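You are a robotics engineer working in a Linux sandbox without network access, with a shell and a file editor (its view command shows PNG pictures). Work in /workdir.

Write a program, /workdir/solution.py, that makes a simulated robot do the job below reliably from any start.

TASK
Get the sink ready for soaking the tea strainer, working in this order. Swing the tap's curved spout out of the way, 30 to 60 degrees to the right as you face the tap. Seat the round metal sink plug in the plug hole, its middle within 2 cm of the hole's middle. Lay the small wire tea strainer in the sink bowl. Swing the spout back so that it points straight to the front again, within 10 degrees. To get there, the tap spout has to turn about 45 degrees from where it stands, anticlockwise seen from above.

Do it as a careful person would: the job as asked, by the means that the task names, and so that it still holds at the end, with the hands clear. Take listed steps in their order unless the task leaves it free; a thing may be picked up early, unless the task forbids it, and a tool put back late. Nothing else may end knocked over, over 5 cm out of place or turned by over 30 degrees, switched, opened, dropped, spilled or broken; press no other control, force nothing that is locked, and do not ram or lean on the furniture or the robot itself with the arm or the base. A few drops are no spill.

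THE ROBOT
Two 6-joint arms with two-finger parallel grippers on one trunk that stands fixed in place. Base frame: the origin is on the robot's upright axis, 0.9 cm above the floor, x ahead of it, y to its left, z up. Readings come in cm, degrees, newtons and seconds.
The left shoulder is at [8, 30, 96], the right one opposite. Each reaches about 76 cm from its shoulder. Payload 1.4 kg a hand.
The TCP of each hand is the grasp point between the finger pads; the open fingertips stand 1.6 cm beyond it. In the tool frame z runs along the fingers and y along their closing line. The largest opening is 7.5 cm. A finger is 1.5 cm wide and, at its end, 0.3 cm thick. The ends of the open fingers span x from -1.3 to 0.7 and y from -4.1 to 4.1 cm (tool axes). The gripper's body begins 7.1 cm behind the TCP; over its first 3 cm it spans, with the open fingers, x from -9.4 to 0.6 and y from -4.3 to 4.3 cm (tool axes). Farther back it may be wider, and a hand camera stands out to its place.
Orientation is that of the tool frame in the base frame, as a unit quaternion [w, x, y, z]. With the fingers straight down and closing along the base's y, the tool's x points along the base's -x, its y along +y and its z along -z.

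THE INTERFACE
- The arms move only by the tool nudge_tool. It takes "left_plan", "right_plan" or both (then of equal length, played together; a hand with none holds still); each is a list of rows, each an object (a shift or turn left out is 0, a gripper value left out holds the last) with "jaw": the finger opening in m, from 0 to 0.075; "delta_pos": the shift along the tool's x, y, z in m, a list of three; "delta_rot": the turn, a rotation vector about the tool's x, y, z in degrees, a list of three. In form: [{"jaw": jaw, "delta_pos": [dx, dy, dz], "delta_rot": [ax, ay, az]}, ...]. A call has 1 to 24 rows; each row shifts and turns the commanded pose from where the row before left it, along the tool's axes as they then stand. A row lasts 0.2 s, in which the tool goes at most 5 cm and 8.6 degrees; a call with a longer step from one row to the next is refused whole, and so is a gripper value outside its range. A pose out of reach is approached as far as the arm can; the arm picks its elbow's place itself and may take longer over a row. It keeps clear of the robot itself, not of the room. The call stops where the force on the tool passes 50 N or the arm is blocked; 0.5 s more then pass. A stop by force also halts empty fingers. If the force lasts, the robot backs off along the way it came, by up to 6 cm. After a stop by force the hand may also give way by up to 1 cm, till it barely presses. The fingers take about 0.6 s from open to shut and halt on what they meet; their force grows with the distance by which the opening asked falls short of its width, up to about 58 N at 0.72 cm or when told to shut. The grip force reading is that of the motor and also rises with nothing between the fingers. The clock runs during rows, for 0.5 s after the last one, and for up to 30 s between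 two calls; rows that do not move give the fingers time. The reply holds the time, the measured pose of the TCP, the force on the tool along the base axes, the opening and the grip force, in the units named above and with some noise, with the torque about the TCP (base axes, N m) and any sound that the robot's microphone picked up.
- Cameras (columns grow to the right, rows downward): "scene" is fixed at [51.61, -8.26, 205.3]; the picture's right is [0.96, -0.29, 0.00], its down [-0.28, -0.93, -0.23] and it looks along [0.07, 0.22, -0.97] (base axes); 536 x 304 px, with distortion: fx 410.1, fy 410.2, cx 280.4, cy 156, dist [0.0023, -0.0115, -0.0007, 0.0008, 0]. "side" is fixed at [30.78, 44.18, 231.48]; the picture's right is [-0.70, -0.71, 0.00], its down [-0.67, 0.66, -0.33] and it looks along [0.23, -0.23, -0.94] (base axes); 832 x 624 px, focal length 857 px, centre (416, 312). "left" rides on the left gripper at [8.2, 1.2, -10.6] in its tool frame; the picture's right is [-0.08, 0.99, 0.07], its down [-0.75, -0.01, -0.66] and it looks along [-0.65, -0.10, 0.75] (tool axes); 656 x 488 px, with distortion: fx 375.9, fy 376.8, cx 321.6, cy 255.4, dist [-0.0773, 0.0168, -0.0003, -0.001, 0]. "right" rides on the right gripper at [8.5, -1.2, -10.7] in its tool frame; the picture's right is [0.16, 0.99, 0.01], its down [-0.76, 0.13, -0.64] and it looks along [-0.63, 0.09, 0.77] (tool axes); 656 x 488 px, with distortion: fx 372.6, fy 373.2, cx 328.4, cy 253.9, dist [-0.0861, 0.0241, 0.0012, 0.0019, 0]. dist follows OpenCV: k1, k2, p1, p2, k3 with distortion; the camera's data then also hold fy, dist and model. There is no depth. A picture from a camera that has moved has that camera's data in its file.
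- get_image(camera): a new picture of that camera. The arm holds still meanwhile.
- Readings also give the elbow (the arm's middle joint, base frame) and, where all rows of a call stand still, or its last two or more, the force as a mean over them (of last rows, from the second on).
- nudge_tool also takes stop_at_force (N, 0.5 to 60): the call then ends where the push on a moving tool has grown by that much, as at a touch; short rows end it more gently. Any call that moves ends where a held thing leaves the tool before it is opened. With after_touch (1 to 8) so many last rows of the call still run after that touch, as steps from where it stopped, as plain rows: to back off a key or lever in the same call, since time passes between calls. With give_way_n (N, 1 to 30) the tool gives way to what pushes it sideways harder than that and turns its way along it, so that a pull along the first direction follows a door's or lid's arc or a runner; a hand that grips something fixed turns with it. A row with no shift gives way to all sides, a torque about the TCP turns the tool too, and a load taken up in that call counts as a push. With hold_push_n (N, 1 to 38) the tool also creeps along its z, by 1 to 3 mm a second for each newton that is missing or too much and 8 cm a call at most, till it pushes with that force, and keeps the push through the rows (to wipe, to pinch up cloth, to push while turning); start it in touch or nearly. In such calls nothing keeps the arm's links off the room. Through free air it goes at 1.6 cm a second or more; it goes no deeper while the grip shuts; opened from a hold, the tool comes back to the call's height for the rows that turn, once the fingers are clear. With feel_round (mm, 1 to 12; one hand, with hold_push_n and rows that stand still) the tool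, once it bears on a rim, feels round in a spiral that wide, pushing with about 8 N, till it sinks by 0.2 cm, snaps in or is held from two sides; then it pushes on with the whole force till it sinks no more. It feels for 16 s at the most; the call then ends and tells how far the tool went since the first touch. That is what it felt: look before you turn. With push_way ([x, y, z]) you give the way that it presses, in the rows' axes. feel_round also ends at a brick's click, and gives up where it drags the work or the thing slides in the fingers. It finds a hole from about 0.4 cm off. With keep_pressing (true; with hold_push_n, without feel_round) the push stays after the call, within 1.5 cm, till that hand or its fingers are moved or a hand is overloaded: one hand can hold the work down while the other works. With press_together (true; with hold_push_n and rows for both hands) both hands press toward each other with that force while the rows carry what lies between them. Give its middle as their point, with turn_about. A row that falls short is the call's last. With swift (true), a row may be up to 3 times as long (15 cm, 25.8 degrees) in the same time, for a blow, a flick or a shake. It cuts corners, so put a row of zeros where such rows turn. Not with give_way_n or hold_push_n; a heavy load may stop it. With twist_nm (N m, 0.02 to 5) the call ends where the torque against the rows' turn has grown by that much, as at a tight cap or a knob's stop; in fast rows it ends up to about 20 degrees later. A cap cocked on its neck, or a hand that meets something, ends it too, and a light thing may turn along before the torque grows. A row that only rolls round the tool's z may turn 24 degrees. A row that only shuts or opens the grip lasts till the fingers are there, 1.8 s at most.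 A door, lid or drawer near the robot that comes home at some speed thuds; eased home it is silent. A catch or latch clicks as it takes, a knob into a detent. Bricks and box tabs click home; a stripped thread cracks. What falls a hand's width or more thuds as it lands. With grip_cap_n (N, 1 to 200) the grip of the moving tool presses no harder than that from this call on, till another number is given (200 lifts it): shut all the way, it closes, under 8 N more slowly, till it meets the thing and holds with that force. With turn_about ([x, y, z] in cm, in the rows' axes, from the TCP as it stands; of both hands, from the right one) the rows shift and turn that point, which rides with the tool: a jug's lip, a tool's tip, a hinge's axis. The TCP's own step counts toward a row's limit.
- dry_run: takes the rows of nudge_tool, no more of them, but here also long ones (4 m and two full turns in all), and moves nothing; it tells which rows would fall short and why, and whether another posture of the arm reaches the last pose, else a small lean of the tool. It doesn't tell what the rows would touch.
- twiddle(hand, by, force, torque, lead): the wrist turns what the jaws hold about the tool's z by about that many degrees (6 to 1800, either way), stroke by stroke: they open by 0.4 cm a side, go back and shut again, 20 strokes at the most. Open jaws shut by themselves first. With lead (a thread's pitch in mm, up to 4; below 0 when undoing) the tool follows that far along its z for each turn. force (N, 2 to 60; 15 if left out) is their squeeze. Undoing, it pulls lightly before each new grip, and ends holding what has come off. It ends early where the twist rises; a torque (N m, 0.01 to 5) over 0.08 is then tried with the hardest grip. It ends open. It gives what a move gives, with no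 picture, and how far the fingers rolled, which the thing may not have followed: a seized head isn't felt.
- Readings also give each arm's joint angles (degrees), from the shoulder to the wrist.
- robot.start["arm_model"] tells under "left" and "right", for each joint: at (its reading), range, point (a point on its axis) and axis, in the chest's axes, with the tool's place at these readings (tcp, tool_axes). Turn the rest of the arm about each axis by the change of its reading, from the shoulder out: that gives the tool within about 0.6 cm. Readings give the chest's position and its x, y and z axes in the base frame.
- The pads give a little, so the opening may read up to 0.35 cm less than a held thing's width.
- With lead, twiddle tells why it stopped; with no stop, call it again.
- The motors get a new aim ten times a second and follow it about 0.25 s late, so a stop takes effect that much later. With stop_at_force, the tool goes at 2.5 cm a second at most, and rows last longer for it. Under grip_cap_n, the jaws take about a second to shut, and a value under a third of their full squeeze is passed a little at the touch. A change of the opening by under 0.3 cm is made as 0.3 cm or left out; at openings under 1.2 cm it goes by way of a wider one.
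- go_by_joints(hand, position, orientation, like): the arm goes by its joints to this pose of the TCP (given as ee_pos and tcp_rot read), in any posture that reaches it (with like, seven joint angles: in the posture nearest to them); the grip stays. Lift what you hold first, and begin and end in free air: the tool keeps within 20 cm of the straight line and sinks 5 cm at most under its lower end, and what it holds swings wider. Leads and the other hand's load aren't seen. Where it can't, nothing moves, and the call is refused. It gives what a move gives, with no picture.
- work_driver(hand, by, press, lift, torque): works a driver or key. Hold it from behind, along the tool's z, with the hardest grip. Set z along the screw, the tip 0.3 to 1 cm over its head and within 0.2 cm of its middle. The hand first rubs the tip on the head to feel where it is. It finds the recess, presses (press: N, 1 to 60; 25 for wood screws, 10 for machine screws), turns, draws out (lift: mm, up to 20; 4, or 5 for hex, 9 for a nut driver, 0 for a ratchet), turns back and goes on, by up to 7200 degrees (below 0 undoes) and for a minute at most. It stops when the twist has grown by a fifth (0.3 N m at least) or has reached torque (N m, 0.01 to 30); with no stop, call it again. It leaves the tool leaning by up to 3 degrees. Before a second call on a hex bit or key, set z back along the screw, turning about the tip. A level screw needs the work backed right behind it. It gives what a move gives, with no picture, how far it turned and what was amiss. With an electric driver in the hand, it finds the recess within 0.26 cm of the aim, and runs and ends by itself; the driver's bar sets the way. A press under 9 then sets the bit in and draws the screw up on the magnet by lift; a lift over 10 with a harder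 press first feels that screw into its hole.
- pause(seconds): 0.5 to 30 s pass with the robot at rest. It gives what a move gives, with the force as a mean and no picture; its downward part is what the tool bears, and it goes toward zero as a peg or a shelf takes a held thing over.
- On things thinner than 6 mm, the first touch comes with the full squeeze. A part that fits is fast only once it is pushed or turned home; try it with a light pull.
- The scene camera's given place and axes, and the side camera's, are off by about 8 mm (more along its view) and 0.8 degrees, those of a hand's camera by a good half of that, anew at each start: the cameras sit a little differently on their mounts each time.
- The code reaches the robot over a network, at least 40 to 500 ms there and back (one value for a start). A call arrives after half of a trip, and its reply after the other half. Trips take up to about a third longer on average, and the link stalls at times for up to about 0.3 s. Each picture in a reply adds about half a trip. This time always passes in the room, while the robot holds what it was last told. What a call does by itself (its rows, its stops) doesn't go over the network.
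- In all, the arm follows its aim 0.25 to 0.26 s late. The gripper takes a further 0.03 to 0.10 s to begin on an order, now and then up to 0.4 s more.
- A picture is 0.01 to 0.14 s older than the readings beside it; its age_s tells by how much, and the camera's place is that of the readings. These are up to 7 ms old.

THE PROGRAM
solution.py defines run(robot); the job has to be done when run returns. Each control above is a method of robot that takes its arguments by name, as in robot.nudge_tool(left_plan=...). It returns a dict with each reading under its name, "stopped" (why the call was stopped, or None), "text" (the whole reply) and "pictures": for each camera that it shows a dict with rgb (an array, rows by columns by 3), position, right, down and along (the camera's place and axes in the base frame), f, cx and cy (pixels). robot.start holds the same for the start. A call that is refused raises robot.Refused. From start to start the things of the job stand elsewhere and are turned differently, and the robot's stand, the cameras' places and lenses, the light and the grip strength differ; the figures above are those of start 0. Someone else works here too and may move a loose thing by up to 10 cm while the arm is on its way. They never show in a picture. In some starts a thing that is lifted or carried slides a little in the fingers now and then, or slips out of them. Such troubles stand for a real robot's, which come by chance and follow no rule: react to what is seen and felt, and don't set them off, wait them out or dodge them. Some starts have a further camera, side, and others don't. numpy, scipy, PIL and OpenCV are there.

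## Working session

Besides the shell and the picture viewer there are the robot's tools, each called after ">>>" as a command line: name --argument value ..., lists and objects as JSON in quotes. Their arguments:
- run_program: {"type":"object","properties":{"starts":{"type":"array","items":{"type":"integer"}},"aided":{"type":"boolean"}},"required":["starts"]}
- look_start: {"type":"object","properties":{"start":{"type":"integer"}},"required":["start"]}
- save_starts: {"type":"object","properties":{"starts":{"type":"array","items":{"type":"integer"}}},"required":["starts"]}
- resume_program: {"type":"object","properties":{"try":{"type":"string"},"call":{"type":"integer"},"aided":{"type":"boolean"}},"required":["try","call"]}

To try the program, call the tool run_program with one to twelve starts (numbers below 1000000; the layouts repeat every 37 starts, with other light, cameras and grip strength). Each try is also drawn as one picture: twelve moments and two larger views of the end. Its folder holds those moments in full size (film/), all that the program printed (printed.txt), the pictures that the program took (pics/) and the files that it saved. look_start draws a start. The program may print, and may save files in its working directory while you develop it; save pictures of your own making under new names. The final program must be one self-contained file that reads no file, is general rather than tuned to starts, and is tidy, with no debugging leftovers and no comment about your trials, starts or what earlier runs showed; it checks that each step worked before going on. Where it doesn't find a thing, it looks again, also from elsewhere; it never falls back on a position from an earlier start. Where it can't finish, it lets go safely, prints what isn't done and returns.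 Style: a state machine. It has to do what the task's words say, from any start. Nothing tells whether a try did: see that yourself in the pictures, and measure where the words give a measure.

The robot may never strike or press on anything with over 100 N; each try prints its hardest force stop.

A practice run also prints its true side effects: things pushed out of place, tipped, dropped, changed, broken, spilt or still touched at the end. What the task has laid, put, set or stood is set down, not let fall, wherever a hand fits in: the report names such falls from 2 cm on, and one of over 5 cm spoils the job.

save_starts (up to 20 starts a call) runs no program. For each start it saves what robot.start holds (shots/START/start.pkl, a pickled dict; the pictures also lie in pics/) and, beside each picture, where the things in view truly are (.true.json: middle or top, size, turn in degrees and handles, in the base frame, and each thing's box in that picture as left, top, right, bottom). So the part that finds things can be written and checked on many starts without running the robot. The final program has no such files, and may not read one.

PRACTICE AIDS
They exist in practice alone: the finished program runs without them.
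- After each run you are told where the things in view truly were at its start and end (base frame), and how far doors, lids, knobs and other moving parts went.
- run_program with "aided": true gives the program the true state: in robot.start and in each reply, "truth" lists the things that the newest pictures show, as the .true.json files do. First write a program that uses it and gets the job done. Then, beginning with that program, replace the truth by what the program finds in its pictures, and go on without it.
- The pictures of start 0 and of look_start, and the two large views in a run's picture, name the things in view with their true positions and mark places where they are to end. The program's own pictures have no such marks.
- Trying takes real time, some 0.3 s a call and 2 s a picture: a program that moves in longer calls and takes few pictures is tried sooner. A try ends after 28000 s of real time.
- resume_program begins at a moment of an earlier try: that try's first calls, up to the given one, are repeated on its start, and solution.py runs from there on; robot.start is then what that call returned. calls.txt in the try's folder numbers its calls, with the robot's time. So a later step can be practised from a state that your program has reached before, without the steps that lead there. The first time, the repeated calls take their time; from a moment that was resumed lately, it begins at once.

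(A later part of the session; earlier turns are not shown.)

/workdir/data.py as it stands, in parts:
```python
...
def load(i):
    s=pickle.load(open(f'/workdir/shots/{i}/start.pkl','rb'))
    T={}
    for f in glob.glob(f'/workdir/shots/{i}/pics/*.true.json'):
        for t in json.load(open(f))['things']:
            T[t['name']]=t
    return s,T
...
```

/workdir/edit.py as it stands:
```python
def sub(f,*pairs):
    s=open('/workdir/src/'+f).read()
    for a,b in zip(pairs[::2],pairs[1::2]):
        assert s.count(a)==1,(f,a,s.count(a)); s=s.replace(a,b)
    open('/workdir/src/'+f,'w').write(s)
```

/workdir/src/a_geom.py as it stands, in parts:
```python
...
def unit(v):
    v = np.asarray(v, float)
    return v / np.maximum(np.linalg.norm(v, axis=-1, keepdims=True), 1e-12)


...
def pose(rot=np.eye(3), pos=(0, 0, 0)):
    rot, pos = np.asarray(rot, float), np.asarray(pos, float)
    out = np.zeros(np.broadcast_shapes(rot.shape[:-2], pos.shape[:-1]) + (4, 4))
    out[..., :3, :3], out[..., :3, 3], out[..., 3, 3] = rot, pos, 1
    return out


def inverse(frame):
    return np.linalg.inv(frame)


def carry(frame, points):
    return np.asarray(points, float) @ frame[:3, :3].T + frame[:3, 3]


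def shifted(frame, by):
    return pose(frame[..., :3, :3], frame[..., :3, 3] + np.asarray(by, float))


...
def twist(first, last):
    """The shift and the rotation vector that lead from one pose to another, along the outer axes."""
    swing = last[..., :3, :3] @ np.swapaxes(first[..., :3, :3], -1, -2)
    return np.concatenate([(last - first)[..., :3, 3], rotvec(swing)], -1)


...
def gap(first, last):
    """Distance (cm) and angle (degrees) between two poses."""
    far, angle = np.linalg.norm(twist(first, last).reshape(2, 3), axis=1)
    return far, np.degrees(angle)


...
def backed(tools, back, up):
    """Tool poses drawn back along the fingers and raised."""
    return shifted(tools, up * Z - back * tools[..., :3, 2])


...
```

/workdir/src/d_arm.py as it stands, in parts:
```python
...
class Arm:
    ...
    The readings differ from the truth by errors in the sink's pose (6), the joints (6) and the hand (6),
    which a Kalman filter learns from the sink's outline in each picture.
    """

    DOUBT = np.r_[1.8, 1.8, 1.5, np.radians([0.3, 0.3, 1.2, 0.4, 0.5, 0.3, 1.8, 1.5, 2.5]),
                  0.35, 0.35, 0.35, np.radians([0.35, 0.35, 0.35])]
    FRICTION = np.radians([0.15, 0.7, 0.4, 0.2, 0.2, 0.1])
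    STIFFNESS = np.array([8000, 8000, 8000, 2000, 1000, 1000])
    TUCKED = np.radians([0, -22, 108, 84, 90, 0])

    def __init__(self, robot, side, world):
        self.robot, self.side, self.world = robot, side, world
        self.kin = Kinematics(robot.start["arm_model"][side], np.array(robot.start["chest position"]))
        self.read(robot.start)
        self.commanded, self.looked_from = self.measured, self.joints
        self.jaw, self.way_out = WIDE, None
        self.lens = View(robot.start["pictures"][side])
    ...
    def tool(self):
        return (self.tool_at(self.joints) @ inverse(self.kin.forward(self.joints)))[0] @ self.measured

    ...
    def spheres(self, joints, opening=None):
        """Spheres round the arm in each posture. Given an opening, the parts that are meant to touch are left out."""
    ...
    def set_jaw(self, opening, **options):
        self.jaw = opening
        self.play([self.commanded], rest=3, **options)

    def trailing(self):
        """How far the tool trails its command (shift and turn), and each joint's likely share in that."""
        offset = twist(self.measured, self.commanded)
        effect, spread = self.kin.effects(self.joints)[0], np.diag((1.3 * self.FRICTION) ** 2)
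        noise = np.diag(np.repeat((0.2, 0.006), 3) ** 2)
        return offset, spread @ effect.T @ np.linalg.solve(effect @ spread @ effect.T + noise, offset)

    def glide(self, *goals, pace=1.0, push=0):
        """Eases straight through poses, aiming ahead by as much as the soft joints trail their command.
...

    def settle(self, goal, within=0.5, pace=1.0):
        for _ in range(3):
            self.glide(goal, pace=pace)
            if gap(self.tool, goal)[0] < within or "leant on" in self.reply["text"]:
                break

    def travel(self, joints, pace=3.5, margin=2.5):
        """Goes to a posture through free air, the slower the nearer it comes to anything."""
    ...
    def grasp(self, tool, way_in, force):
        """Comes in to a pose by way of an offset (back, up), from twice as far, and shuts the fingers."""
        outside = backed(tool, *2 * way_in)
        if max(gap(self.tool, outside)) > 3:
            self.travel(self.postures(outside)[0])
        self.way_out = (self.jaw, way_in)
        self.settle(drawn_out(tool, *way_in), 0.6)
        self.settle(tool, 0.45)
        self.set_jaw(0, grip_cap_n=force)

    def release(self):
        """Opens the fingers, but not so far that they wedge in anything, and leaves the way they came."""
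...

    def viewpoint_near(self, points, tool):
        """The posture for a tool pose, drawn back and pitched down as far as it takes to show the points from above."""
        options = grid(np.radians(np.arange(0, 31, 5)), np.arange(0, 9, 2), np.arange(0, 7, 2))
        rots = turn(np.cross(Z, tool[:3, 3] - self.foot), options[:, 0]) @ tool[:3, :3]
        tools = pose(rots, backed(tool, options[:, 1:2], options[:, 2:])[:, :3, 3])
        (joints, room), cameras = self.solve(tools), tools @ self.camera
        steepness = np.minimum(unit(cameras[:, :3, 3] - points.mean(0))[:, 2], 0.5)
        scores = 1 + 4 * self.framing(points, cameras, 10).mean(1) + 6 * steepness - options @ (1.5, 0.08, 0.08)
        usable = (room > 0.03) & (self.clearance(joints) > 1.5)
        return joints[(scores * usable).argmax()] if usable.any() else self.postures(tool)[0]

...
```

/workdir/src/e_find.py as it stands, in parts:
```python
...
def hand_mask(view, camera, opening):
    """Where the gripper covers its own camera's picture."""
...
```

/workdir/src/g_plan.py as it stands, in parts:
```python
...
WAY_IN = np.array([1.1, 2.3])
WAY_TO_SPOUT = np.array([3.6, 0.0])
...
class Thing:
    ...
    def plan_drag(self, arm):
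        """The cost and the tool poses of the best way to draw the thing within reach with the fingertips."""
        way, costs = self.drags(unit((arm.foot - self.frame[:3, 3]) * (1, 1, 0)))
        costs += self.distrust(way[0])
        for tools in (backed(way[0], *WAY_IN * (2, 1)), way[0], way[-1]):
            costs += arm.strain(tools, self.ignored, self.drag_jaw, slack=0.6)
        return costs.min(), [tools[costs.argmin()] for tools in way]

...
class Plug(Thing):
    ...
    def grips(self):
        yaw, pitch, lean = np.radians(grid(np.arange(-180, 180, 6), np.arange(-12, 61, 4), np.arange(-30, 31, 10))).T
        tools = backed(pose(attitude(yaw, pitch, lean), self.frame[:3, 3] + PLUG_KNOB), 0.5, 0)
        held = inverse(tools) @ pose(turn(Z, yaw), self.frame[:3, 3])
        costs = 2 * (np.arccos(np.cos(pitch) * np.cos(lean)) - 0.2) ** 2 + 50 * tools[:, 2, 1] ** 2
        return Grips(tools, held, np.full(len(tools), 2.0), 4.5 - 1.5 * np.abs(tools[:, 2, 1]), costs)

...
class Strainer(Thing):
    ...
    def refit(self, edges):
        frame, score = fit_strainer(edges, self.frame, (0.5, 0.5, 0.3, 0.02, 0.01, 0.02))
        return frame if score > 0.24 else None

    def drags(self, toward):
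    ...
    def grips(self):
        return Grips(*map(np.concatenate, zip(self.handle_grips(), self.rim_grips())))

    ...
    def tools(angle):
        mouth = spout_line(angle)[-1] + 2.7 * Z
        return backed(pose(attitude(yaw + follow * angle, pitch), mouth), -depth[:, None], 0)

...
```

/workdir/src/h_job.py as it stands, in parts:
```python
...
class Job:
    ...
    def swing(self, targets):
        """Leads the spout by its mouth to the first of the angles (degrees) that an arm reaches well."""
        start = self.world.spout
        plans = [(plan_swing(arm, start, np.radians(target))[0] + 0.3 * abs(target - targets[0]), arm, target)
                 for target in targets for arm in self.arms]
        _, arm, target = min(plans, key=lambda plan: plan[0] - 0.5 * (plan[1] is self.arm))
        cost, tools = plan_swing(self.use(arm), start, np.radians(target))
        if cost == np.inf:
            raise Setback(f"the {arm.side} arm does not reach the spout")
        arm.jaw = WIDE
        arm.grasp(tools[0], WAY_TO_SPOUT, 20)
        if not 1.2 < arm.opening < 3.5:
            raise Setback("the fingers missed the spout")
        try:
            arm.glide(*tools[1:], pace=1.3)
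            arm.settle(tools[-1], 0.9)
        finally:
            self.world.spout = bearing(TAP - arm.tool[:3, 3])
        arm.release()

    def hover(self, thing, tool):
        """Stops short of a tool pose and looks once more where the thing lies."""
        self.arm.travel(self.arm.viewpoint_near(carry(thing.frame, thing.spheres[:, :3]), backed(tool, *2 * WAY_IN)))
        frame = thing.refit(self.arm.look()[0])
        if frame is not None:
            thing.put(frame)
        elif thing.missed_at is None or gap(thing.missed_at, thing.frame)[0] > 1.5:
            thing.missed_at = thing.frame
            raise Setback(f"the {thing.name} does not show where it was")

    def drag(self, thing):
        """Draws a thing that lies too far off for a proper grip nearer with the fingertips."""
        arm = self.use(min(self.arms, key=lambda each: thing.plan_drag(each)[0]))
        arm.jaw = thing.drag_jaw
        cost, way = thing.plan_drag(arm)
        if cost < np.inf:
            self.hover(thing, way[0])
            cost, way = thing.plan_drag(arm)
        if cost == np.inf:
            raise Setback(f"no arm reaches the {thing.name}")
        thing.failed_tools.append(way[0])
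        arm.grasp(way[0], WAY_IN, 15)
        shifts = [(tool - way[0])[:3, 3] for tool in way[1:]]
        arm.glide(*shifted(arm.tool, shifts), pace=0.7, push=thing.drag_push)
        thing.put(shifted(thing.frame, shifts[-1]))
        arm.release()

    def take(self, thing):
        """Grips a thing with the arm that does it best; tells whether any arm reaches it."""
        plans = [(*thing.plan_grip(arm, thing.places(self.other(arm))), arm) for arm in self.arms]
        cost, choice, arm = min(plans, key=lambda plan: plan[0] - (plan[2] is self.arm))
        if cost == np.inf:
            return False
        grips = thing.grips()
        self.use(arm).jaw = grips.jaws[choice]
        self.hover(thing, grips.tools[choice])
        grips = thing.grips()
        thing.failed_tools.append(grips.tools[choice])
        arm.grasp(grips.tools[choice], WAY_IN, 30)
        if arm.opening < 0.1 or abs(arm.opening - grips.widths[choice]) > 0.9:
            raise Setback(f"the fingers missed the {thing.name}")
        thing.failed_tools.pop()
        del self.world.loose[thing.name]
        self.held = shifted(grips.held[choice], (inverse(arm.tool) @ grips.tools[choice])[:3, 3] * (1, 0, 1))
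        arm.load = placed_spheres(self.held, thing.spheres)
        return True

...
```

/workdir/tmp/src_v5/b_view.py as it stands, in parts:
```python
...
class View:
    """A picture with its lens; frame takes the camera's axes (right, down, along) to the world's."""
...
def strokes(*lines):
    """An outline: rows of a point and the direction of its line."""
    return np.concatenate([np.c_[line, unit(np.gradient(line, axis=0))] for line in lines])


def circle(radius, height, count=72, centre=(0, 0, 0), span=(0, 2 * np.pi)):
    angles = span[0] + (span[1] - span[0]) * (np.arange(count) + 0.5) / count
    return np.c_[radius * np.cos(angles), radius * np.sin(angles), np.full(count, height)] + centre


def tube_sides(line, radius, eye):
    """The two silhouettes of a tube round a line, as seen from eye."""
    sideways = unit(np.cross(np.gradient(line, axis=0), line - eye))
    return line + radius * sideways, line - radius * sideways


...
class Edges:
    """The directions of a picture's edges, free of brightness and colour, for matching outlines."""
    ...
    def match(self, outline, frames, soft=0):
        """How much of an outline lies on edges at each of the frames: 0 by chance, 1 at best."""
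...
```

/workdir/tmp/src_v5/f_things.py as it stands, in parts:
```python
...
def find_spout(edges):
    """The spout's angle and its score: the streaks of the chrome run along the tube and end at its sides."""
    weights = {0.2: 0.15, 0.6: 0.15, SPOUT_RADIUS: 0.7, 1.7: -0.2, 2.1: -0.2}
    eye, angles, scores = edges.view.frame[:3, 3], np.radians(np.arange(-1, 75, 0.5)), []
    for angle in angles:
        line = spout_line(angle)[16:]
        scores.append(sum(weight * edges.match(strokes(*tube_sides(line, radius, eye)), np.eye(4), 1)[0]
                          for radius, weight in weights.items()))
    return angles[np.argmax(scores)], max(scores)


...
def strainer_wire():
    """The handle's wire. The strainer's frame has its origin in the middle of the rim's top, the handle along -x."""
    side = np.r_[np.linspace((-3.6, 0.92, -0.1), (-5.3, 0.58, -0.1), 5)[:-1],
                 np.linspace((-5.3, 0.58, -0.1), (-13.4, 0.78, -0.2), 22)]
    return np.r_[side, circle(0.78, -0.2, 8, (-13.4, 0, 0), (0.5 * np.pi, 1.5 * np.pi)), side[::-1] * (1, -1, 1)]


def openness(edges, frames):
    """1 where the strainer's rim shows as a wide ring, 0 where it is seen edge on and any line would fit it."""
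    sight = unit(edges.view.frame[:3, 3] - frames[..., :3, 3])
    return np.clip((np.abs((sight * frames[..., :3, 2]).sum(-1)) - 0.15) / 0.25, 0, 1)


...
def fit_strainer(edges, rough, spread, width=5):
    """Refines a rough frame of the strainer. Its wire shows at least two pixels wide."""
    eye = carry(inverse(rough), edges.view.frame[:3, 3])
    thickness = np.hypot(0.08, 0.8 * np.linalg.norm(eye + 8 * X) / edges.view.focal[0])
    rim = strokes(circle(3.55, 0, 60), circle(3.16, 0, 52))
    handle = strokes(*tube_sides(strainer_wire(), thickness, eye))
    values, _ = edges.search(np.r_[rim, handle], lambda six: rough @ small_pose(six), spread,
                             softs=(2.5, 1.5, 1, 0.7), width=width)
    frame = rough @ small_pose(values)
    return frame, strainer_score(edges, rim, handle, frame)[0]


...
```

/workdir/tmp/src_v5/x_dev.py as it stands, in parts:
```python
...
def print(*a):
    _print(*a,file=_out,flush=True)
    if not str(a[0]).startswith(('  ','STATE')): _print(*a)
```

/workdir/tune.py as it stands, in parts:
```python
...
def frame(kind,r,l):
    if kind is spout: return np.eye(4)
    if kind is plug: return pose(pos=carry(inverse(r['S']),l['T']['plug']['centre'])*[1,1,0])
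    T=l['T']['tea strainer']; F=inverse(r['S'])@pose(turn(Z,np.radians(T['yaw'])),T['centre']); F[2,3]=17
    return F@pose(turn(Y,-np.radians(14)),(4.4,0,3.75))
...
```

```bash
cd /workdir && cat > /tmp/e1.py <<'EOF'
from edit import sub
sub('d_arm.py','''    def settle(self, goal, within=0.5, pace=1.0):
        for _ in range(3):
            self.glide(goal, pace=pace)
            if gap(self.tool, goal)[0] < within or "leant on" in self.reply["text"]:
                break
''','''    def settle(self, goal, within=0.5):
        for tries in range(3):
            if gap(self.tool, goal)[0] < within or (tries and "leant on" in self.reply["text"]):
                break
            self.glide(goal)
''','''        """Comes in to a pose by way of an offset (back, up), from twice as far, and shuts the fingers."""
''','''        """Comes in to a pose by way of an offset (back, up), from twice as far, and shuts the fingers.

        Tells where the point aimed at lies on the pads.
        """
''','''        self.set_jaw(0, grip_cap_n=force)
''','''        self.set_jaw(0, grip_cap_n=force)
        return carry(inverse(self.tool), tool[:3, 3]) * (1, 0, 1)
''','''        offset = twist(self.measured, self.commanded)
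''','''        offset = twist(self.measured, self.commanded)
        offset /= max(1, np.linalg.norm(offset[:3]) / self.MOST_LEAD)
''','''    TUCKED =''','''    MOST_LEAD = 3.0
    TUCKED =''')
sub('h_job.py','''        arm.grasp(tools[0], WAY_TO_SPOUT, 20)
''','''        tools = tools @ pose(pos=-arm.grasp(tools[0], WAY_TO_SPOUT, 20))
''','arm.settle(tools[-1], 0.9)','arm.settle(tools[-1], 1.3)',
'''        arm.grasp(grips.tools[choice], WAY_IN, 30)
''','''        self.held = shifted(grips.held[choice], arm.grasp(grips.tools[choice], WAY_IN, 30))
''','''        self.held = shifted(grips.held[choice], (inverse(arm.tool) @ grips.tools[choice])[:3, 3] * (1, 0, 1))
''','','''key=lambda each: thing.plan_drag(each)[0]))''','''key=lambda each: (thing.plan_drag(each)[0], each is not self.arm)))''')
sub('f_things.py','np.arange(-1, 75, 0.5)','np.arange(-6, 75, 0.5)')
EOF
PYTHONPATH=. python /tmp/e1.py; ./build.sh x_dev && echo ok; export OMP_NUM_THREADS=1 OPENBLAS_NUM_THREADS=1; sed -i "s/^for name in .*/for name in sys.argv[1:]:/" t40.py; python t40.py 036_start2076 036_start2097 036_start2128 036_start2107; grep -h -B3 -A1 "look [0-9]* 0.[0-3]" runs/036_*/trace.txt | cut -c1-120
```

```text
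ok
036_start2076 10 0.81 0.28
036_start2097 11 0.55 0.16
036_start2097 13 0.59 0.15
036_start2097 16 0.63 0.67
036_start2128 12 0.00 0.17
036_start2128 14 0.00 0.16
036_start2107 10 0.74 0.44
   FOUND plug 0.54 [ 3.2 -0.   0. ] truth (array([2.9, 0.1, 0.1]), 1)
STATE find_strainer
     travel l t116 [-10.4 -33.1  39.1] y-135 p-10 l59 lag [-0.2  0.2  1.4] F [ 1. -0. -2.] w 7.5 0.0 cl9.0 
   look 8 0.00 [-10.5 -33.2  39.1] y-135 p-10 l59
   FOUND str 0.62 (array([ -0.2, -33.7,  19.8]), 102, 1) truth (array([ -0.2, -33.4,  19.7]), 102, 0)
--
STATE lay_strainer
     glide r t173 [  4.5 -49.   21.9] y-48 p41 l23 lag [0.2 0.1 0.1] F [-8. -3. -2.] w 0.42 31.6 cl4.1 
     travel r t179 [-14.1 -32.3  22.1] y-1 p39 l23 lag [0.1 0.2 0.8] F [3. 2. 1.] w 0.38 29.4 cl4.8 
   look 14 0.37 [-14.1 -32.2  22. ] y-1 p39 l23
     settle r t182 [-14.4 -32.2  21.2] y0 p39 l24 lag [0.2 0.1 0.7] F [7. 5. 1.] w 0.38 29.0 cl4.1 
--
   plan left 5.6 [ -3.6 -45.1  20.8] y-83 p51 l24 0.5
   plan right inf
     travel l t164 [ -4.2 -43.3  26.7] y-83 p51 l24 lag [ 0.  -0.2  0. ] F [1. 0. 1.] w 3.15 0.0 cl7.2 
   look 12 0.00 [ -4.2 -43.5  26.7] y-84 p51 l24
   FOUND fit 0.17 (array([  0.2, -40.2,  19.9]), -94, 1) truth (array([  0.4, -40.4,  19.7]), -92, 0)
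--
   plan left 5.5 [ -3.2 -45.1  20.5] y-83 p51 l24 0.5
   plan right inf
     travel l t180 [ -4.1 -43.5  26.7] y-83 p51 l24 lag [ 0.2  0.1 -0.3] F [-7. -2. -2.] w 3.2 0.0 cl7.3 
   look 14 0.00 [ -4.  -43.5  26.7] y-83 p51 l24
   FOUND fit 0.16 (array([  0.3, -40. ,  19.8]), -93, 1) truth (array([  0.4, -40.4,  19.7]), -92, 0)
```

View /workdir/tmp/m.png

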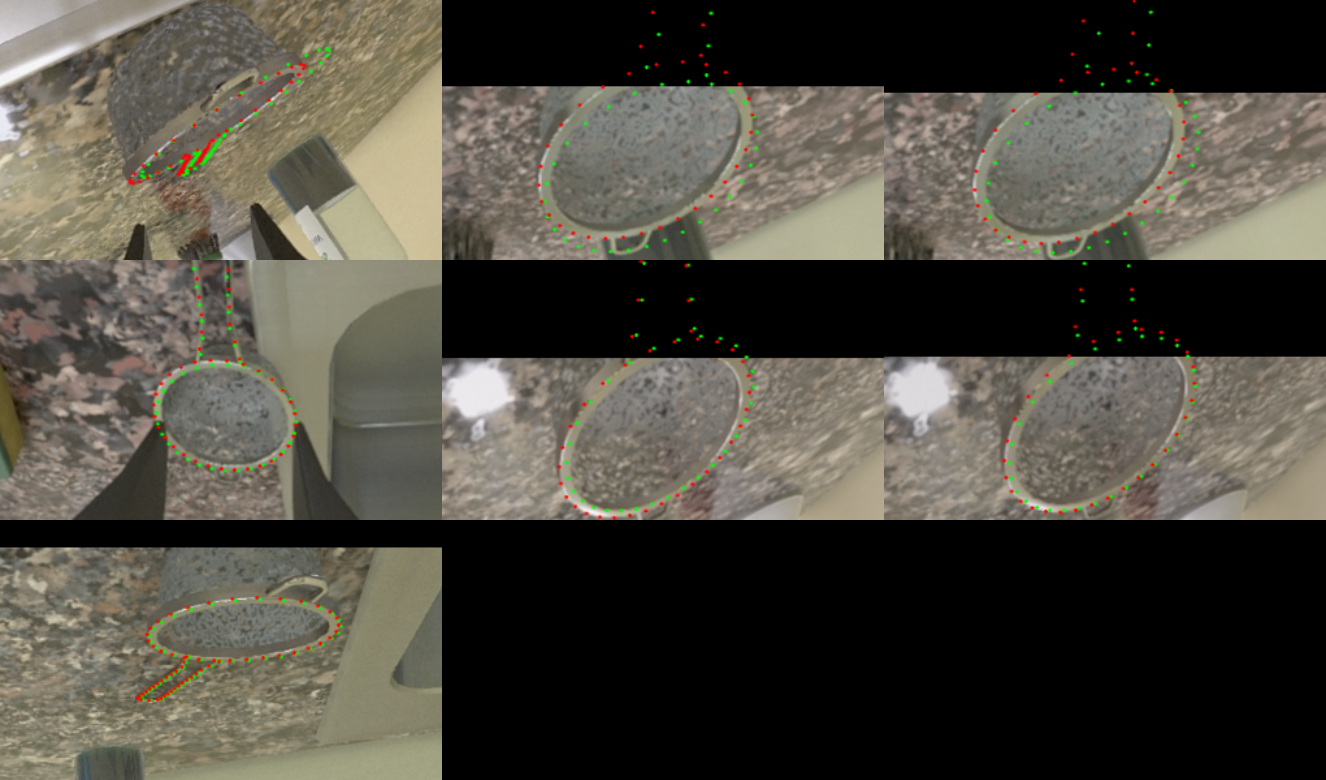

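```bash
cd /workdir && cat > /tmp/e1.py <<'EOF'
from edit import sub
sub('d_arm.py','''    def viewpoint_near(self, points, tool):
        """The posture for a tool pose, drawn back and pitched down as far as it takes to show the points from above."""
''','''    def viewpoint_near(self, tool, points, normal):
        """The posture for a tool pose, drawn back and pitched down as far as it takes to show a flat thing's face."""
''','''np.minimum(unit(cameras[:, :3, 3] - points.mean(0))[:, 2], 0.5)''','''np.minimum(np.abs(unit(cameras[:, :3, 3] - points.mean(0)) @ normal), 0.5)''')
sub('h_job.py','''        self.arm.travel(self.arm.viewpoint_near(carry(thing.frame, thing.spheres[:, :3]), backed(tool, *2 * WAY_IN)))
''','''        points = carry(thing.frame, thing.spheres[:, :3])
        self.arm.travel(self.arm.viewpoint_near(backed(tool, *2 * WAY_IN), points, thing.frame[:3, 2]))
''')
sub('g_plan.py','''        return frame if score > 0.24 else None
''','''        return frame if score > 0.3 or edges.match(strainer_rim(), frame)[0] > 0.45 else None
''')
sub('f_things.py','''    rim = strokes(circle(3.55, 0, 60), circle(3.16, 0, 52))
    handle = strokes(*tube_sides(strainer_wire(), thickness, eye))
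''','''    rim, handle = strainer_rim(), strokes(*tube_sides(strainer_wire(), thickness, eye))
''','''def openness(edges, frames):''','''def strainer_rim():
    return strokes(circle(3.55, 0, 60), circle(3.16, 0, 52))


def openness(edges, frames):''')
EOF
PYTHONPATH=. python /tmp/e1.py; ./build.sh x_dev && echo ok; export OMP_NUM_THREADS=1 OPENBLAS_NUM_THREADS=1; cat > t46.py <<'EOF'
from dev import *
rows=[]
for d in sorted(glob.glob('runs/02[0-9]_*')+glob.glob('runs/03[0-9]_*')):
    try: L=pickle.load(open(d+'/log.pkl','rb'))
    except Exception: continue
    for i,l in enumerate(L):
        if l['tag'] in('take_strainer','drag_strainer') and l['found'] and l['S'] is not None:
            kind,F,sc=l['found'][0]; v=View(l['pic']); v.frame=l['true']@l['cam']; e=Edges(v,hand_mask(v,l['cam'],l['w']))
            c=carry(inverse(l['S']),l['T']['tea strainer']['centre']); err=np.linalg.norm((c-carry(F,-4.75*X))[:2])
            rows.append((err,sc,e.match(strainer_rim(),F)[0]))
R=np.array(rows); R=R[np.argsort(R[:,1])]
print('wrong',*['%.1f:%.2f/%.2f'%tuple(r) for r in R[R[:,0]>1.1]]); print('right',*['%.1f:%.2f/%.2f'%tuple(r) for r in R[R[:,0]<=1.1][:30]],len(R))
EOF
python t46.py
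```

```text
ok
wrong 5.5:0.14/0.16 1.6:0.35/0.57 1.1:0.53/0.72
right 0.1:0.13/0.54 0.5:0.14/0.57 0.6:0.14/0.14 0.2:0.15/0.61 0.3:0.16/0.62 0.2:0.16/0.63 0.4:0.16/0.64 0.9:0.16/0.14 0.8:0.17/0.48 0.3:0.17/0.68 0.5:0.17/0.20 0.2:0.18/0.42 0.3:0.18/0.65 0.4:0.19/0.58 0.3:0.20/0.16 0.5:0.20/0.16 0.6:0.21/0.49 0.6:0.23/0.63 0.8:0.26/0.21 1.0:0.28/0.59 0.2:0.28/0.51 0.3:0.28/0.68 0.2:0.28/0.78 0.3:0.28/0.68 0.7:0.31/0.79 0.2:0.31/0.61 0.6:0.32/0.77 0.6:0.32/0.80 0.6:0.32/0.80 0.1:0.34/0.70 116
```

```bash
cd /workdir && cat > /tmp/e1.py <<'EOF'
from edit import sub
sub('g_plan.py','''        frame, score = fit_strainer(edges, self.frame, (0.5, 0.5, 0.3, 0.02, 0.01, 0.02))
        return frame if score > 0.3 or edges.match(strainer_rim(), frame)[0] > 0.45 else None
''','''        frame, _ = fit_strainer(edges, self.frame, (0.5, 0.5, 0.3, 0.02, 0.01, 0.02))
        return frame if edges.match(strainer_rim(), frame)[0] > 0.35 else None
''')
EOF
PYTHONPATH=. python /tmp/e1.py; ./build.sh x_dev && echo ok
```

```text
ok
```

>>> run_program --starts '[2997,2998,2999,3000,3001,3002,3003,3004,3005,3006,3007,3008]' --aided true

```text
start 2997: the program ran to its end; ended at 278 s after 92 calls; force stops 0; side effects: none; picture: runs/037_start2997/film.png
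truly, at the start (base frame, cm): tap spout middle [77.9, 24.0, 117.3], turned to 0.0 degrees (shut 0.0, open 60.0); plug middle [70.9, 13.2, 74.5], turned -78.0 degrees; kitchen sink plug hole top [65.2, 23.5, 73.1], turned -88.0 degrees; tea strainer middle [64.6, -8.2, 92.5], turned 19.0 degrees; sink bowl inside top [62.2, 23.3, 73.1], turned -88.0 degrees; sponge middle [44.1, -25.6, 91.7]; dish cloth middle [55.4, -65.0, 90.2], its own corners [[38.2, -50.9, 90.2], [41.3, -81.1, 90.2], [71.6, -78.5, 90.2], [68.5, -48.4, 90.2]], 100% lying open; top sink unit drawer middle [58.5, -54.9, 77.8], slid to 0.0 (shut 0.0, open 47.5); dish brush middle [62.7, -38.2, 92.1], turned 24.0 degrees
truly, at the end (base frame, cm): tap spout middle [77.9, 23.5, 117.3], turned to 3.8 degrees (shut 0.0, open 60.0); plug middle [65.4, 23.3, 74.5], turned -121.0 degrees; kitchen sink plug hole top [65.2, 23.5, 73.1], turned -88.0 degrees; tea strainer middle [62.5, 32.4, 75.5], turned 42.0 degrees; sink bowl inside top [62.2, 23.3, 73.1], turned -88.0 degrees; sponge middle [44.1, -25.6, 91.7]
truly, parts that move: tap spout turns from 0 (shut) to 60 (open) degrees: 0 at the start, -0.7 to 46.8 on the way, 3.8 at the end; top sink unit drawer slides from 0 (shut) to 475 (open) mm: 0 at the start, 0 to 0 on the way, 0 at the end; tap lever turns from 0 (shut) to 40 (open) degrees: 0 at the start, 0 to 0 on the way, 0 at the end
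Done.

start 2998: the program ran to its end; ended at 247 s after 78 calls; force stops 0; side effects: none; picture: runs/037_start2998/film.png
truly, at the start (base frame, cm): tap spout middle [76.9, 15.8, 118.8], turned to 0.0 degrees (shut 0.0, open 60.0); plug middle [49.3, 21.9, 75.9], turned 74.0 degrees; kitchen sink plug hole top [64.2, 16.0, 74.6], turned -91.0 degrees; tea strainer middle [60.3, -27.0, 93.9], turned -76.0 degrees; sink bowl inside top [61.2, 16.0, 74.6], turned -91.0 degrees; sponge middle [44.7, -38.6, 93.2]; dish brush middle [56.0, -47.5, 93.5], turned 0.0 degrees; dish cloth middle [49.3, -71.8, 91.6], its own corners [[33.0, -56.8, 91.6], [34.3, -87.0, 91.7], [64.7, -86.2, 91.6], [63.4, -56.0, 91.6]], 100% lying open; top sink unit drawer middle [53.0, -61.8, 79.2], slid to 0.0 (shut 0.0, open 47.5)
truly, at the end (base frame, cm): tap spout middle [76.9, 15.6, 118.8], turned to 1.5 degrees (shut 0.0, open 60.0); plug middle [64.5, 16.3, 76.0], turned -126.0 degrees; kitchen sink plug hole top [64.2, 16.0, 74.6], turned -91.0 degrees; tea strainer middle [59.1, 3.9, 76.9], turned -13.0 degrees; sink bowl inside top [61.2, 16.0, 74.6], turned -91.0 degrees; sponge middle [44.7, -38.6, 93.2]
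truly, parts that move: tap spout turns from 0 (shut) to 60 (open) degrees: 0 at the start, -0.5 to 45.8 on the way, 1.5 at the end; top sink unit drawer slides from 0 (shut) to 475 (open) mm: 0 at the start, 0 to 0 on the way, 0 at the end; tap lever turns from 0 (shut) to 40 (open) degrees: 0 at the start, 0 to 0 on the way, 0 at the end; left sink unit sink cupboard door turns from 0 (shut) to 94 (open) degrees: 0 at the start, 0 to 0 on the way, 0 at the end
Done.

start 2999: the program ran to its end; ended at 292 s after 93 calls; force stops 0; side effects: none; picture: runs/037_start2999/film.png
truly, at the start (base frame, cm): tap spout middle [83.5, 25.3, 119.2], turned to 0.0 degrees (shut 0.0, open 60.0); plug middle [74.3, 26.3, 76.3], turned 71.0 degrees; kitchen sink plug hole top [70.8, 26.3, 75.0], turned -95.0 degrees; tea strainer middle [65.7, -11.3, 94.3], turned -34.0 degrees; sink bowl inside top [67.8, 26.6, 75.0], turned -95.0 degrees; dish cloth middle [50.1, -60.2, 92.1], its own corners [[34.8, -44.2, 92.1], [34.2, -74.4, 92.1], [64.5, -75.7, 92.1], [65.2, -45.4, 92.1]], 100% lying open; dish brush middle [52.0, -31.3, 94.0], turned 36.0 degrees; sponge middle [45.7, -17.5, 93.6]; top sink unit drawer middle [54.5, -50.6, 79.6], slid to 0.0 (shut 0.0, open 47.5)
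truly, at the end (base frame, cm): tap spout middle [83.4, 25.1, 119.2], turned to 1.5 degrees (shut 0.0, open 60.0); plug middle [71.4, 26.4, 76.3], turned 65.0 degrees; kitchen sink plug hole top [70.8, 26.3, 75.0], turned -95.0 degrees; tea strainer middle [62.5, 35.1, 77.4], turned 65.0 degrees; sink bowl inside top [67.8, 26.6, 75.0], turned -95.0 degrees; sponge middle [45.7, -17.5, 93.6]; dish brush middle [52.0, -31.3, 94.0], turned 36.0 degrees
truly, parts that move: tap spout turns from 0 (shut) to 60 (open) degrees: 0 at the start, 0 to 45.5 on the way, 1.5 at the end; top sink unit drawer slides from 0 (shut) to 475 (open) mm: 0 at the start, 0 to 0 on the way, 0 at the end; tap lever turns from 0 (shut) to 40 (open) degrees: 0 at the start, 0 to 0 on the way, 0 at the end
Setback in find_strainer: the right hand does not see the sink
Done.

start 3000: the program ran to its end; ended at 287 s after 98 calls; force stops 0; side effects: none; picture: runs/037_start3000/film.png
truly, at the start (base frame, cm): tap spout middle [75.1, -56.3, 117.6], turned to 0.0 degrees (shut 0.0, open 60.0); plug middle [79.6, -33.9, 74.7], turned 170.0 degrees; kitchen sink plug hole top [66.7, -46.6, 73.4], turned -139.0 degrees; tea strainer middle [32.2, -72.9, 92.7], turned -98.0 degrees; sink bowl inside top [64.8, -44.4, 73.4], turned -139.0 degrees; sponge middle [16.8, -68.8, 92.0]; dish brush middle [10.2, -81.0, 92.4], turned -55.0 degrees; washing-up liquid bottle middle [35.2, -88.0, 100.3], turned 172.0 degrees; bottle cap middle [35.2, -88.0, 109.7], turned 172.0 degrees
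truly, at the end (base frame, cm): tap spout middle [74.9, -56.4, 117.6], turned to 1.1 degrees (shut 0.0, open 60.0); plug middle [66.4, -46.8, 74.8], turned -130.0 degrees; kitchen sink plug hole top [66.7, -46.6, 73.4], turned -139.0 degrees; tea strainer middle [62.8, -35.8, 75.8], turned 22.0 degrees; sink bowl inside top [64.8, -44.4, 73.4], turned -139.0 degrees
truly, parts that move: tap spout turns from 0 (shut) to 60 (open) degrees: 0 at the start, -1.1 to 45.4 on the way, 1.1 at the end; tap lever turns from 0 (shut) to 40 (open) degrees: 0 at the start, 0 to 0 on the way, 0 at the end; left sink unit sink cupboard door turns from 0 (shut) to 94 (open) degrees: 0 at the start, 0 to 0 on the way, 0 at the end; right sink unit sink cupboard door turns from 0 (shut) to 94 (open) degrees: 0 at the start, 0 to 0 on the way, 0 at the end
Setback in drag_plug: the right arm was stopped: stopped in row 11 (right hand): the held thing left the tool; the commanded pose is now the measured one
Done.

start 3001: the program ran to its end; ended at 216 s after 75 calls; force stops 0; side effects: none; picture: runs/037_start3001/film.png
truly, at the start (base frame, cm): tap spout middle [81.1, 29.2, 118.2], turned to 0.0 degrees (shut 0.0, open 60.0); plug middle [73.5, 35.3, 75.3], turned -30.0 degrees; kitchen sink plug hole top [68.4, 28.2, 74.0], turned -85.0 degrees; tea strainer middle [68.1, -5.4, 93.3], turned 107.0 degrees; sink bowl inside top [65.5, 27.9, 74.0], turned -85.0 degrees; sponge middle [45.9, -19.7, 92.6]; dish brush middle [67.2, -34.1, 92.9], turned -3.0 degrees; top sink unit drawer middle [65.2, -50.4, 78.6], slid to 0.0 (shut 0.0, open 47.5); tap lever middle [89.4, 24.0, 98.2], turned to 0.0 degrees (shut 0.0, open 40.0); dish cloth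 middle [62.6, -60.7, 91.0], its own corners [[44.8, -47.4, 91.1], [49.2, -77.3, 91.1], [79.4, -73.4, 91.1], [74.9, -43.5, 91.1]], 100% lying open
truly, at the end (base frame, cm): tap spout middle [81.2, 28.8, 118.2], turned to 3.2 degrees (shut 0.0, open 60.0); plug middle [68.3, 27.9, 75.3], turned 5.0 degrees; kitchen sink plug hole top [68.4, 28.2, 74.0], turned -85.0 degrees; tea strainer middle [69.8, 42.0, 76.3], turned 173.0 degrees; sink bowl inside top [65.5, 27.9, 74.0], turned -85.0 degrees; sponge middle [45.9, -19.7, 92.6]
truly, parts that move: tap spout turns from 0 (shut) to 60 (open) degrees: 0 at the start, 0 to 44.6 on the way, 3.2 at the end; top sink unit drawer slides from 0 (shut) to 475 (open) mm: 0 at the start, 0 to 0 on the way, 0 at the end; tap lever turns from 0 (shut) to 40 (open) degrees: 0 at the start, 0 to 0 on the way, 0 at the end; left sink unit sink cupboard door turns from 0 (shut) to 94 (open) degrees: 0 at the start, 0 to 0 on the way, 0 at the end
Done.

start 3002: the program ran to its end; ended at 258 s after 77 calls; force stops 0; side effects: none; picture: runs/037_start3002/film.png
truly, at the start (base frame, cm): tap spout middle [40.6, 86.4, 119.0], turned to 0.0 degrees (shut 0.0, open 60.0); plug middle [22.3, 82.3, 76.1], turned -57.0 degrees; kitchen sink plug hole top [32.5, 76.6, 74.8], turned -39.0 degrees; tea strainer middle [50.6, 40.8, 94.2], turned -117.0 degrees; sink bowl inside top [30.6, 74.2, 74.8], turned -39.0 degrees; sponge middle [58.8, 30.8, 93.4]; dish brush middle [69.8, 26.3, 93.8], turned 70.0 degrees
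truly, at the end (base frame, cm): tap spout middle [40.8, 86.3, 119.0], turned to 1.6 degrees (shut 0.0, open 60.0); plug middle [32.8, 76.7, 76.2], turned -87.0 degrees; kitchen sink plug hole top [32.5, 76.6, 74.8], turned -39.0 degrees; tea strainer middle [32.6, 64.1, 77.2], turned 161.0 degrees; sink bowl inside top [30.6, 74.2, 74.8], turned -39.0 degrees; sponge middle [58.8, 30.8, 93.4]
truly, parts that move: tap spout turns from 0 (shut) to 60 (open) degrees: 0 at the start, 0 to 45.7 on the way, 1.6 at the end; tap lever turns from 0 (shut) to 40 (open) degrees: 0 at the start, 0 to 0 on the way, 0 at the end; top sink unit drawer slides from 0 (shut) to 475 (open) mm: 0 at the start, 0 to 0 on the way, 0 at the end; right sink unit sink cupboard door turns from 0 (shut) to 94 (open) degrees: 0 at the start, 0 to 0 on the way, 0 at the end
Setback in take_strainer: the strainer does not show where it was
Done.

start 3003: the program ran to its end; ended at 314 s after 95 calls; force stops 0; side effects: none; picture: runs/037_start3003/film.png
truly, at the start (base frame, cm): tap spout middle [80.2, 17.0, 118.1], turned to 0.0 degrees (shut 0.0, open 60.0); plug middle [65.5, 24.2, 75.2], turned -22.0 degrees; kitchen sink plug hole top [67.5, 17.1, 73.8], turned -91.0 degrees; tea strainer middle [59.6, -26.6, 93.2], turned 100.0 degrees; sink bowl inside top [64.5, 17.1, 73.8], turned -91.0 degrees; sponge middle [42.4, -35.2, 92.5]; dish brush middle [56.9, -47.4, 92.8], turned 8.0 degrees; dish cloth middle [53.3, -70.8, 90.9], its own corners [[36.8, -55.9, 90.9], [38.4, -86.1, 91.0], [68.8, -85.1, 90.9], [67.2, -54.9, 90.9]], 100% lying open; top sink unit drawer middle [56.9, -60.8, 78.5], slid to 0.0 (shut 0.0, open 47.5)
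truly, at the end (base frame, cm): tap spout middle [80.2, 16.6, 118.1], turned to 2.8 degrees (shut 0.0, open 60.0); plug middle [67.5, 17.2, 75.2], turned -90.0 degrees; kitchen sink plug hole top [67.5, 17.1, 73.8], turned -91.0 degrees; tea strainer middle [70.0, 28.9, 76.2], turned -167.0 degrees; sink bowl inside top [64.5, 17.1, 73.8], turned -91.0 degrees; sponge middle [42.4, -35.2, 92.5]
truly, parts that move: tap spout turns from 0 (shut) to 60 (open) degrees: 0 at the start, -0.6 to 44.6 on the way, 2.8 at the end; top sink unit drawer slides from 0 (shut) to 475 (open) mm: 0 at the start, 0 to 0 on the way, 0 at the end; tap lever turns from 0 (shut) to 40 (open) degrees: 0 at the start, 0 to 0 on the way, 0 at the end
Setback in take_strainer: the fingers missed the strainer
Done.

start 3004: the program ran to its end; ended at 218 s after 72 calls; force stops 0; side effects: none; picture: runs/037_start3004/film.png
truly, at the start (base frame, cm): tap spout middle [62.6, 70.2, 117.8], turned to 0.0 degrees (shut 0.0, open 60.0); plug middle [56.4, 59.4, 74.9], turned 174.0 degrees; kitchen sink plug hole top [52.9, 62.0, 73.6], turned -50.0 degrees; tea strainer middle [72.6, 24.2, 93.0], turned 130.0 degrees; sink bowl inside top [50.6, 60.0, 73.6], turned -50.0 degrees; sponge middle [66.7, 13.7, 92.2]
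truly, at the end (base frame, cm): tap spout middle [63.0, 69.7, 117.8], turned to 4.5 degrees (shut 0.0, open 60.0); plug middle [53.0, 62.2, 75.1], turned 162.0 degrees; kitchen sink plug hole top [52.9, 62.0, 73.6], turned -50.0 degrees; tea strainer middle [41.2, 65.8, 76.0], turned -110.0 degrees; sink bowl inside top [50.6, 60.0, 73.6], turned -50.0 degrees
truly, parts that move: tap spout turns from 0 (shut) to 60 (open) degrees: 0 at the start, -0.4 to 45.3 on the way, 4.5 at the end; tap lever turns from 0 (shut) to 40 (open) degrees: 0 at the start, 0 to 0 on the way, 0 at the end; top sink unit drawer slides from 0 (shut) to 475 (open) mm: 0 at the start, 0 to 0 on the way, 0 at the end; left sink unit sink cupboard door turns from 0 (shut) to 94 (open) degrees: 0 at the start, 0 to 0 on the way, 0 at the end
Done.

start 3005: the program ran to its end; ended at 265 s after 89 calls; force stops 0; side effects: none; picture: runs/037_start3005/film.png
truly, at the start (base frame, cm): tap spout middle [77.9, 18.4, 119.2], turned to 0.0 degrees (shut 0.0, open 60.0); plug middle [51.8, 27.3, 76.3], turned 57.0 degrees; kitchen sink plug hole top [65.2, 17.5, 75.0], turned -86.0 degrees; tea strainer middle [54.4, -14.0, 94.3], turned -4.0 degrees; sink bowl inside top [62.2, 17.2, 75.0], turned -86.0 degrees; sponge middle [44.7, -27.8, 93.6]; dish brush middle [56.7, -46.6, 93.9], turned 33.0 degrees; dish cloth middle [58.4, -71.3, 92.0], its own corners [[40.7, -57.8, 92.1], [44.8, -87.8, 92.1], [75.0, -84.3, 92.1], [70.9, -54.3, 92.1]], 100% lying open
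truly, at the end (base frame, cm): tap spout middle [77.9, 17.8, 119.2], turned to 4.4 degrees (shut 0.0, open 60.0); plug middle [65.4, 17.3, 76.3], turned 110.0 degrees; kitchen sink plug hole top [65.2, 17.5, 75.0], turned -86.0 degrees; tea strainer middle [54.9, 8.0, 77.3], turned -95.0 degrees; sink bowl inside top [62.2, 17.2, 75.0], turned -86.0 degrees; sponge middle [44.7, -27.8, 93.6]; dish brush middle [56.7, -46.6, 93.9], turned 33.0 degrees
truly, parts that move: tap spout turns from 0 (shut) to 60 (open) degrees: 0 at the start, 0 to 46.3 on the way, 4.4 at the end; tap lever turns from 0 (shut) to 40 (open) degrees: 0 at the start, 0 to 0 on the way, 0 at the end; left sink unit sink cupboard door turns from 0 (shut) to 94 (open) degrees: 0 at the start, 0 to 0 on the way, 0 at the end; right sink unit sink cupboard door turns from 0 (shut) to 94 (open) degrees: 0 at the start, 0 to 0 on the way, 0 at the end
Setback in take_plug: the fingers missed the plug
Done.

start 3006: the program ran to its end; ended at 264 s after 80 calls; force stops 0; side effects: none; picture: runs/037_start3006/film.png
truly, at the start (base frame, cm): tap spout middle [79.8, 24.1, 118.7], turned to 0.0 degrees (shut 0.0, open 60.0); plug middle [75.7, 32.0, 75.8], turned -153.0 degrees; kitchen sink plug hole top [67.1, 24.7, 74.5], turned -93.0 degrees; tea strainer middle [60.2, -13.9, 93.8], turned -52.0 degrees; sink bowl inside top [64.1, 24.9, 74.5], turned -93.0 degrees; sponge middle [39.7, -23.4, 93.1]; dish cloth middle [49.3, -62.5, 91.5], its own corners [[33.4, -46.9, 91.5], [33.8, -77.2, 91.6], [64.2, -77.4, 91.5], [63.8, -47.2, 91.5]], 100% lying open; dish brush middle [56.6, -34.8, 93.4], turned -2.0 degrees; top sink unit drawer middle [53.3, -52.7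, 79.1], slid to 0.0 (shut 0.0, open 47.5)
truly, at the end (base frame, cm): tap spout middle [79.8, 23.9, 118.7], turned to 1.7 degrees (shut 0.0, open 60.0); plug middle [67.7, 25.2, 75.8], turned -121.0 degrees; kitchen sink plug hole top [67.1, 24.7, 74.5], turned -93.0 degrees; tea strainer middle [55.7, 20.6, 76.8], turned -93.0 degrees; sink bowl inside top [64.1, 24.9, 74.5], turned -93.0 degrees; sponge middle [39.7, -23.4, 93.1]; dish brush middle [56.6, -34.8, 93.4], turned -2.0 degrees
truly, parts that move: tap spout turns from 0 (shut) to 60 (open) degrees: 0 at the start, 0 to 46.5 on the way, 1.7 at the end; top sink unit drawer slides from 0 (shut) to 475 (open) mm: 0 at the start, 0 to 0 on the way, 0 at the end; tap lever turns from 0 (shut) to 40 (open) degrees: 0 at the start, 0 to 0 on the way, 0 at the end
Done.

start 3007: the program ran to its end; ended at 291 s after 85 calls; force stops 0; side effects: none; picture: runs/037_start3007/film.png
truly, at the start (base frame, cm): tap spout middle [77.2, 15.9, 117.4], turned to 0.0 degrees (shut 0.0, open 60.0); plug middle [73.1, 23.3, 74.5], turned 101.0 degrees; kitchen sink plug hole top [64.5, 16.3, 73.1], turned -92.0 degrees; tea strainer middle [58.7, -23.0, 92.5], turned 131.0 degrees; sink bowl inside top [61.5, 16.4, 73.1], turned -92.0 degrees; sponge middle [38.6, -27.7, 91.8]; dish brush middle [54.5, -49.7, 92.1], turned 0.0 degrees; dish cloth middle [48.2, -71.2, 90.2], its own corners [[32.1, -55.9, 90.2], [33.0, -86.2, 90.2], [63.4, -85.9, 90.2], [62.5, -55.6, 90.2]], 100% lying open; top sink unit drawer middle [52.1, -61.3, 77.8], slid to 0.0 (shut 0.0, open 47.5)
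truly, at the end (base frame, cm): tap spout middle [77.2, 15.4, 117.4], turned to 3.4 degrees (shut 0.0, open 60.0); plug middle [64.8, 16.4, 74.6], turned 101.0 degrees; kitchen sink plug hole top [64.5, 16.3, 73.1], turned -92.0 degrees; tea strainer middle [61.6, 4.0, 75.5], turned -162.0 degrees; sink bowl inside top [61.5, 16.4, 73.1], turned -92.0 degrees; sponge middle [38.6, -27.7, 91.8]
truly, parts that move: tap spout turns from 0 (shut) to 60 (open) degrees: 0 at the start, -0.6 to 45.7 on the way, 3.4 at the end; top sink unit drawer slides from 0 (shut) to 475 (open) mm: 0 at the start, 0 to 0 on the way, 0 at the end; tap lever turns from 0 (shut) to 40 (open) degrees: 0 at the start, 0 to 0 on the way, 0 at the end; second sink unit drawer slides from 0 (shut) to 475 (open) mm: 0 at the start, 0 to 0 on the way, 0 at the end; right sink unit sink cupboard door turns from 0 (shut) to 94 (open) degrees: 0 at the start, 0 to 0 on the way, 0 at the end
Setback in take_strainer: the strainer does not show where it was
Done.

start 3008: the program ran to its end; ended at 250 s after 82 calls; force stops 0; side effects: none; picture: runs/037_start3008/film.png
truly, at the start (base frame, cm): tap spout middle [76.6, 18.1, 118.7], turned to 0.0 degrees (shut 0.0, open 60.0); plug middle [64.4, 26.3, 75.8], turned -46.0 degrees; kitchen sink plug hole top [63.9, 17.8, 74.5], turned -89.0 degrees; tea strainer middle [63.4, -25.3, 93.8], turned -111.0 degrees; sink bowl inside top [60.9, 17.7, 74.5], turned -89.0 degrees; sponge middle [43.0, -27.6, 93.1]; dish brush middle [59.4, -42.9, 93.4], turned 9.0 degrees; dish cloth middle [52.4, -70.4, 91.5], its own corners [[35.5, -56.1, 91.6], [38.0, -86.2, 91.6], [68.3, -84.3, 91.6], [65.8, -54.1, 91.6]],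 100% lying open; top sink unit drawer middle [55.7, -60.4, 79.1], slid to 0.0 (shut 0.0, open 47.5)
truly, at the end (base frame, cm): tap spout middle [76.6, 17.5, 118.7], turned to 4.3 degrees (shut 0.0, open 60.0); plug middle [63.9, 17.8, 75.9], turned -111.0 degrees; kitchen sink plug hole top [63.9, 17.8, 74.5], turned -89.0 degrees; tea strainer middle [52.5, 13.5, 76.8], turned -109.0 degrees; sink bowl inside top [60.9, 17.7, 74.5], turned -89.0 degrees; sponge middle [43.0, -27.6, 93.1]
truly, parts that move: tap spout turns from 0 (shut) to 60 (open) degrees: 0 at the start, -0.2 to 45.8 on the way, 4.3 at the end; top sink unit drawer slides from 0 (shut) to 475 (open) mm: 0 at the start, 0 to 0 on the way, 0 at the end; tap lever turns from 0 (shut) to 40 (open) degrees: 0 at the start, 0 to 0 on the way, 0 at the end
Done.
```

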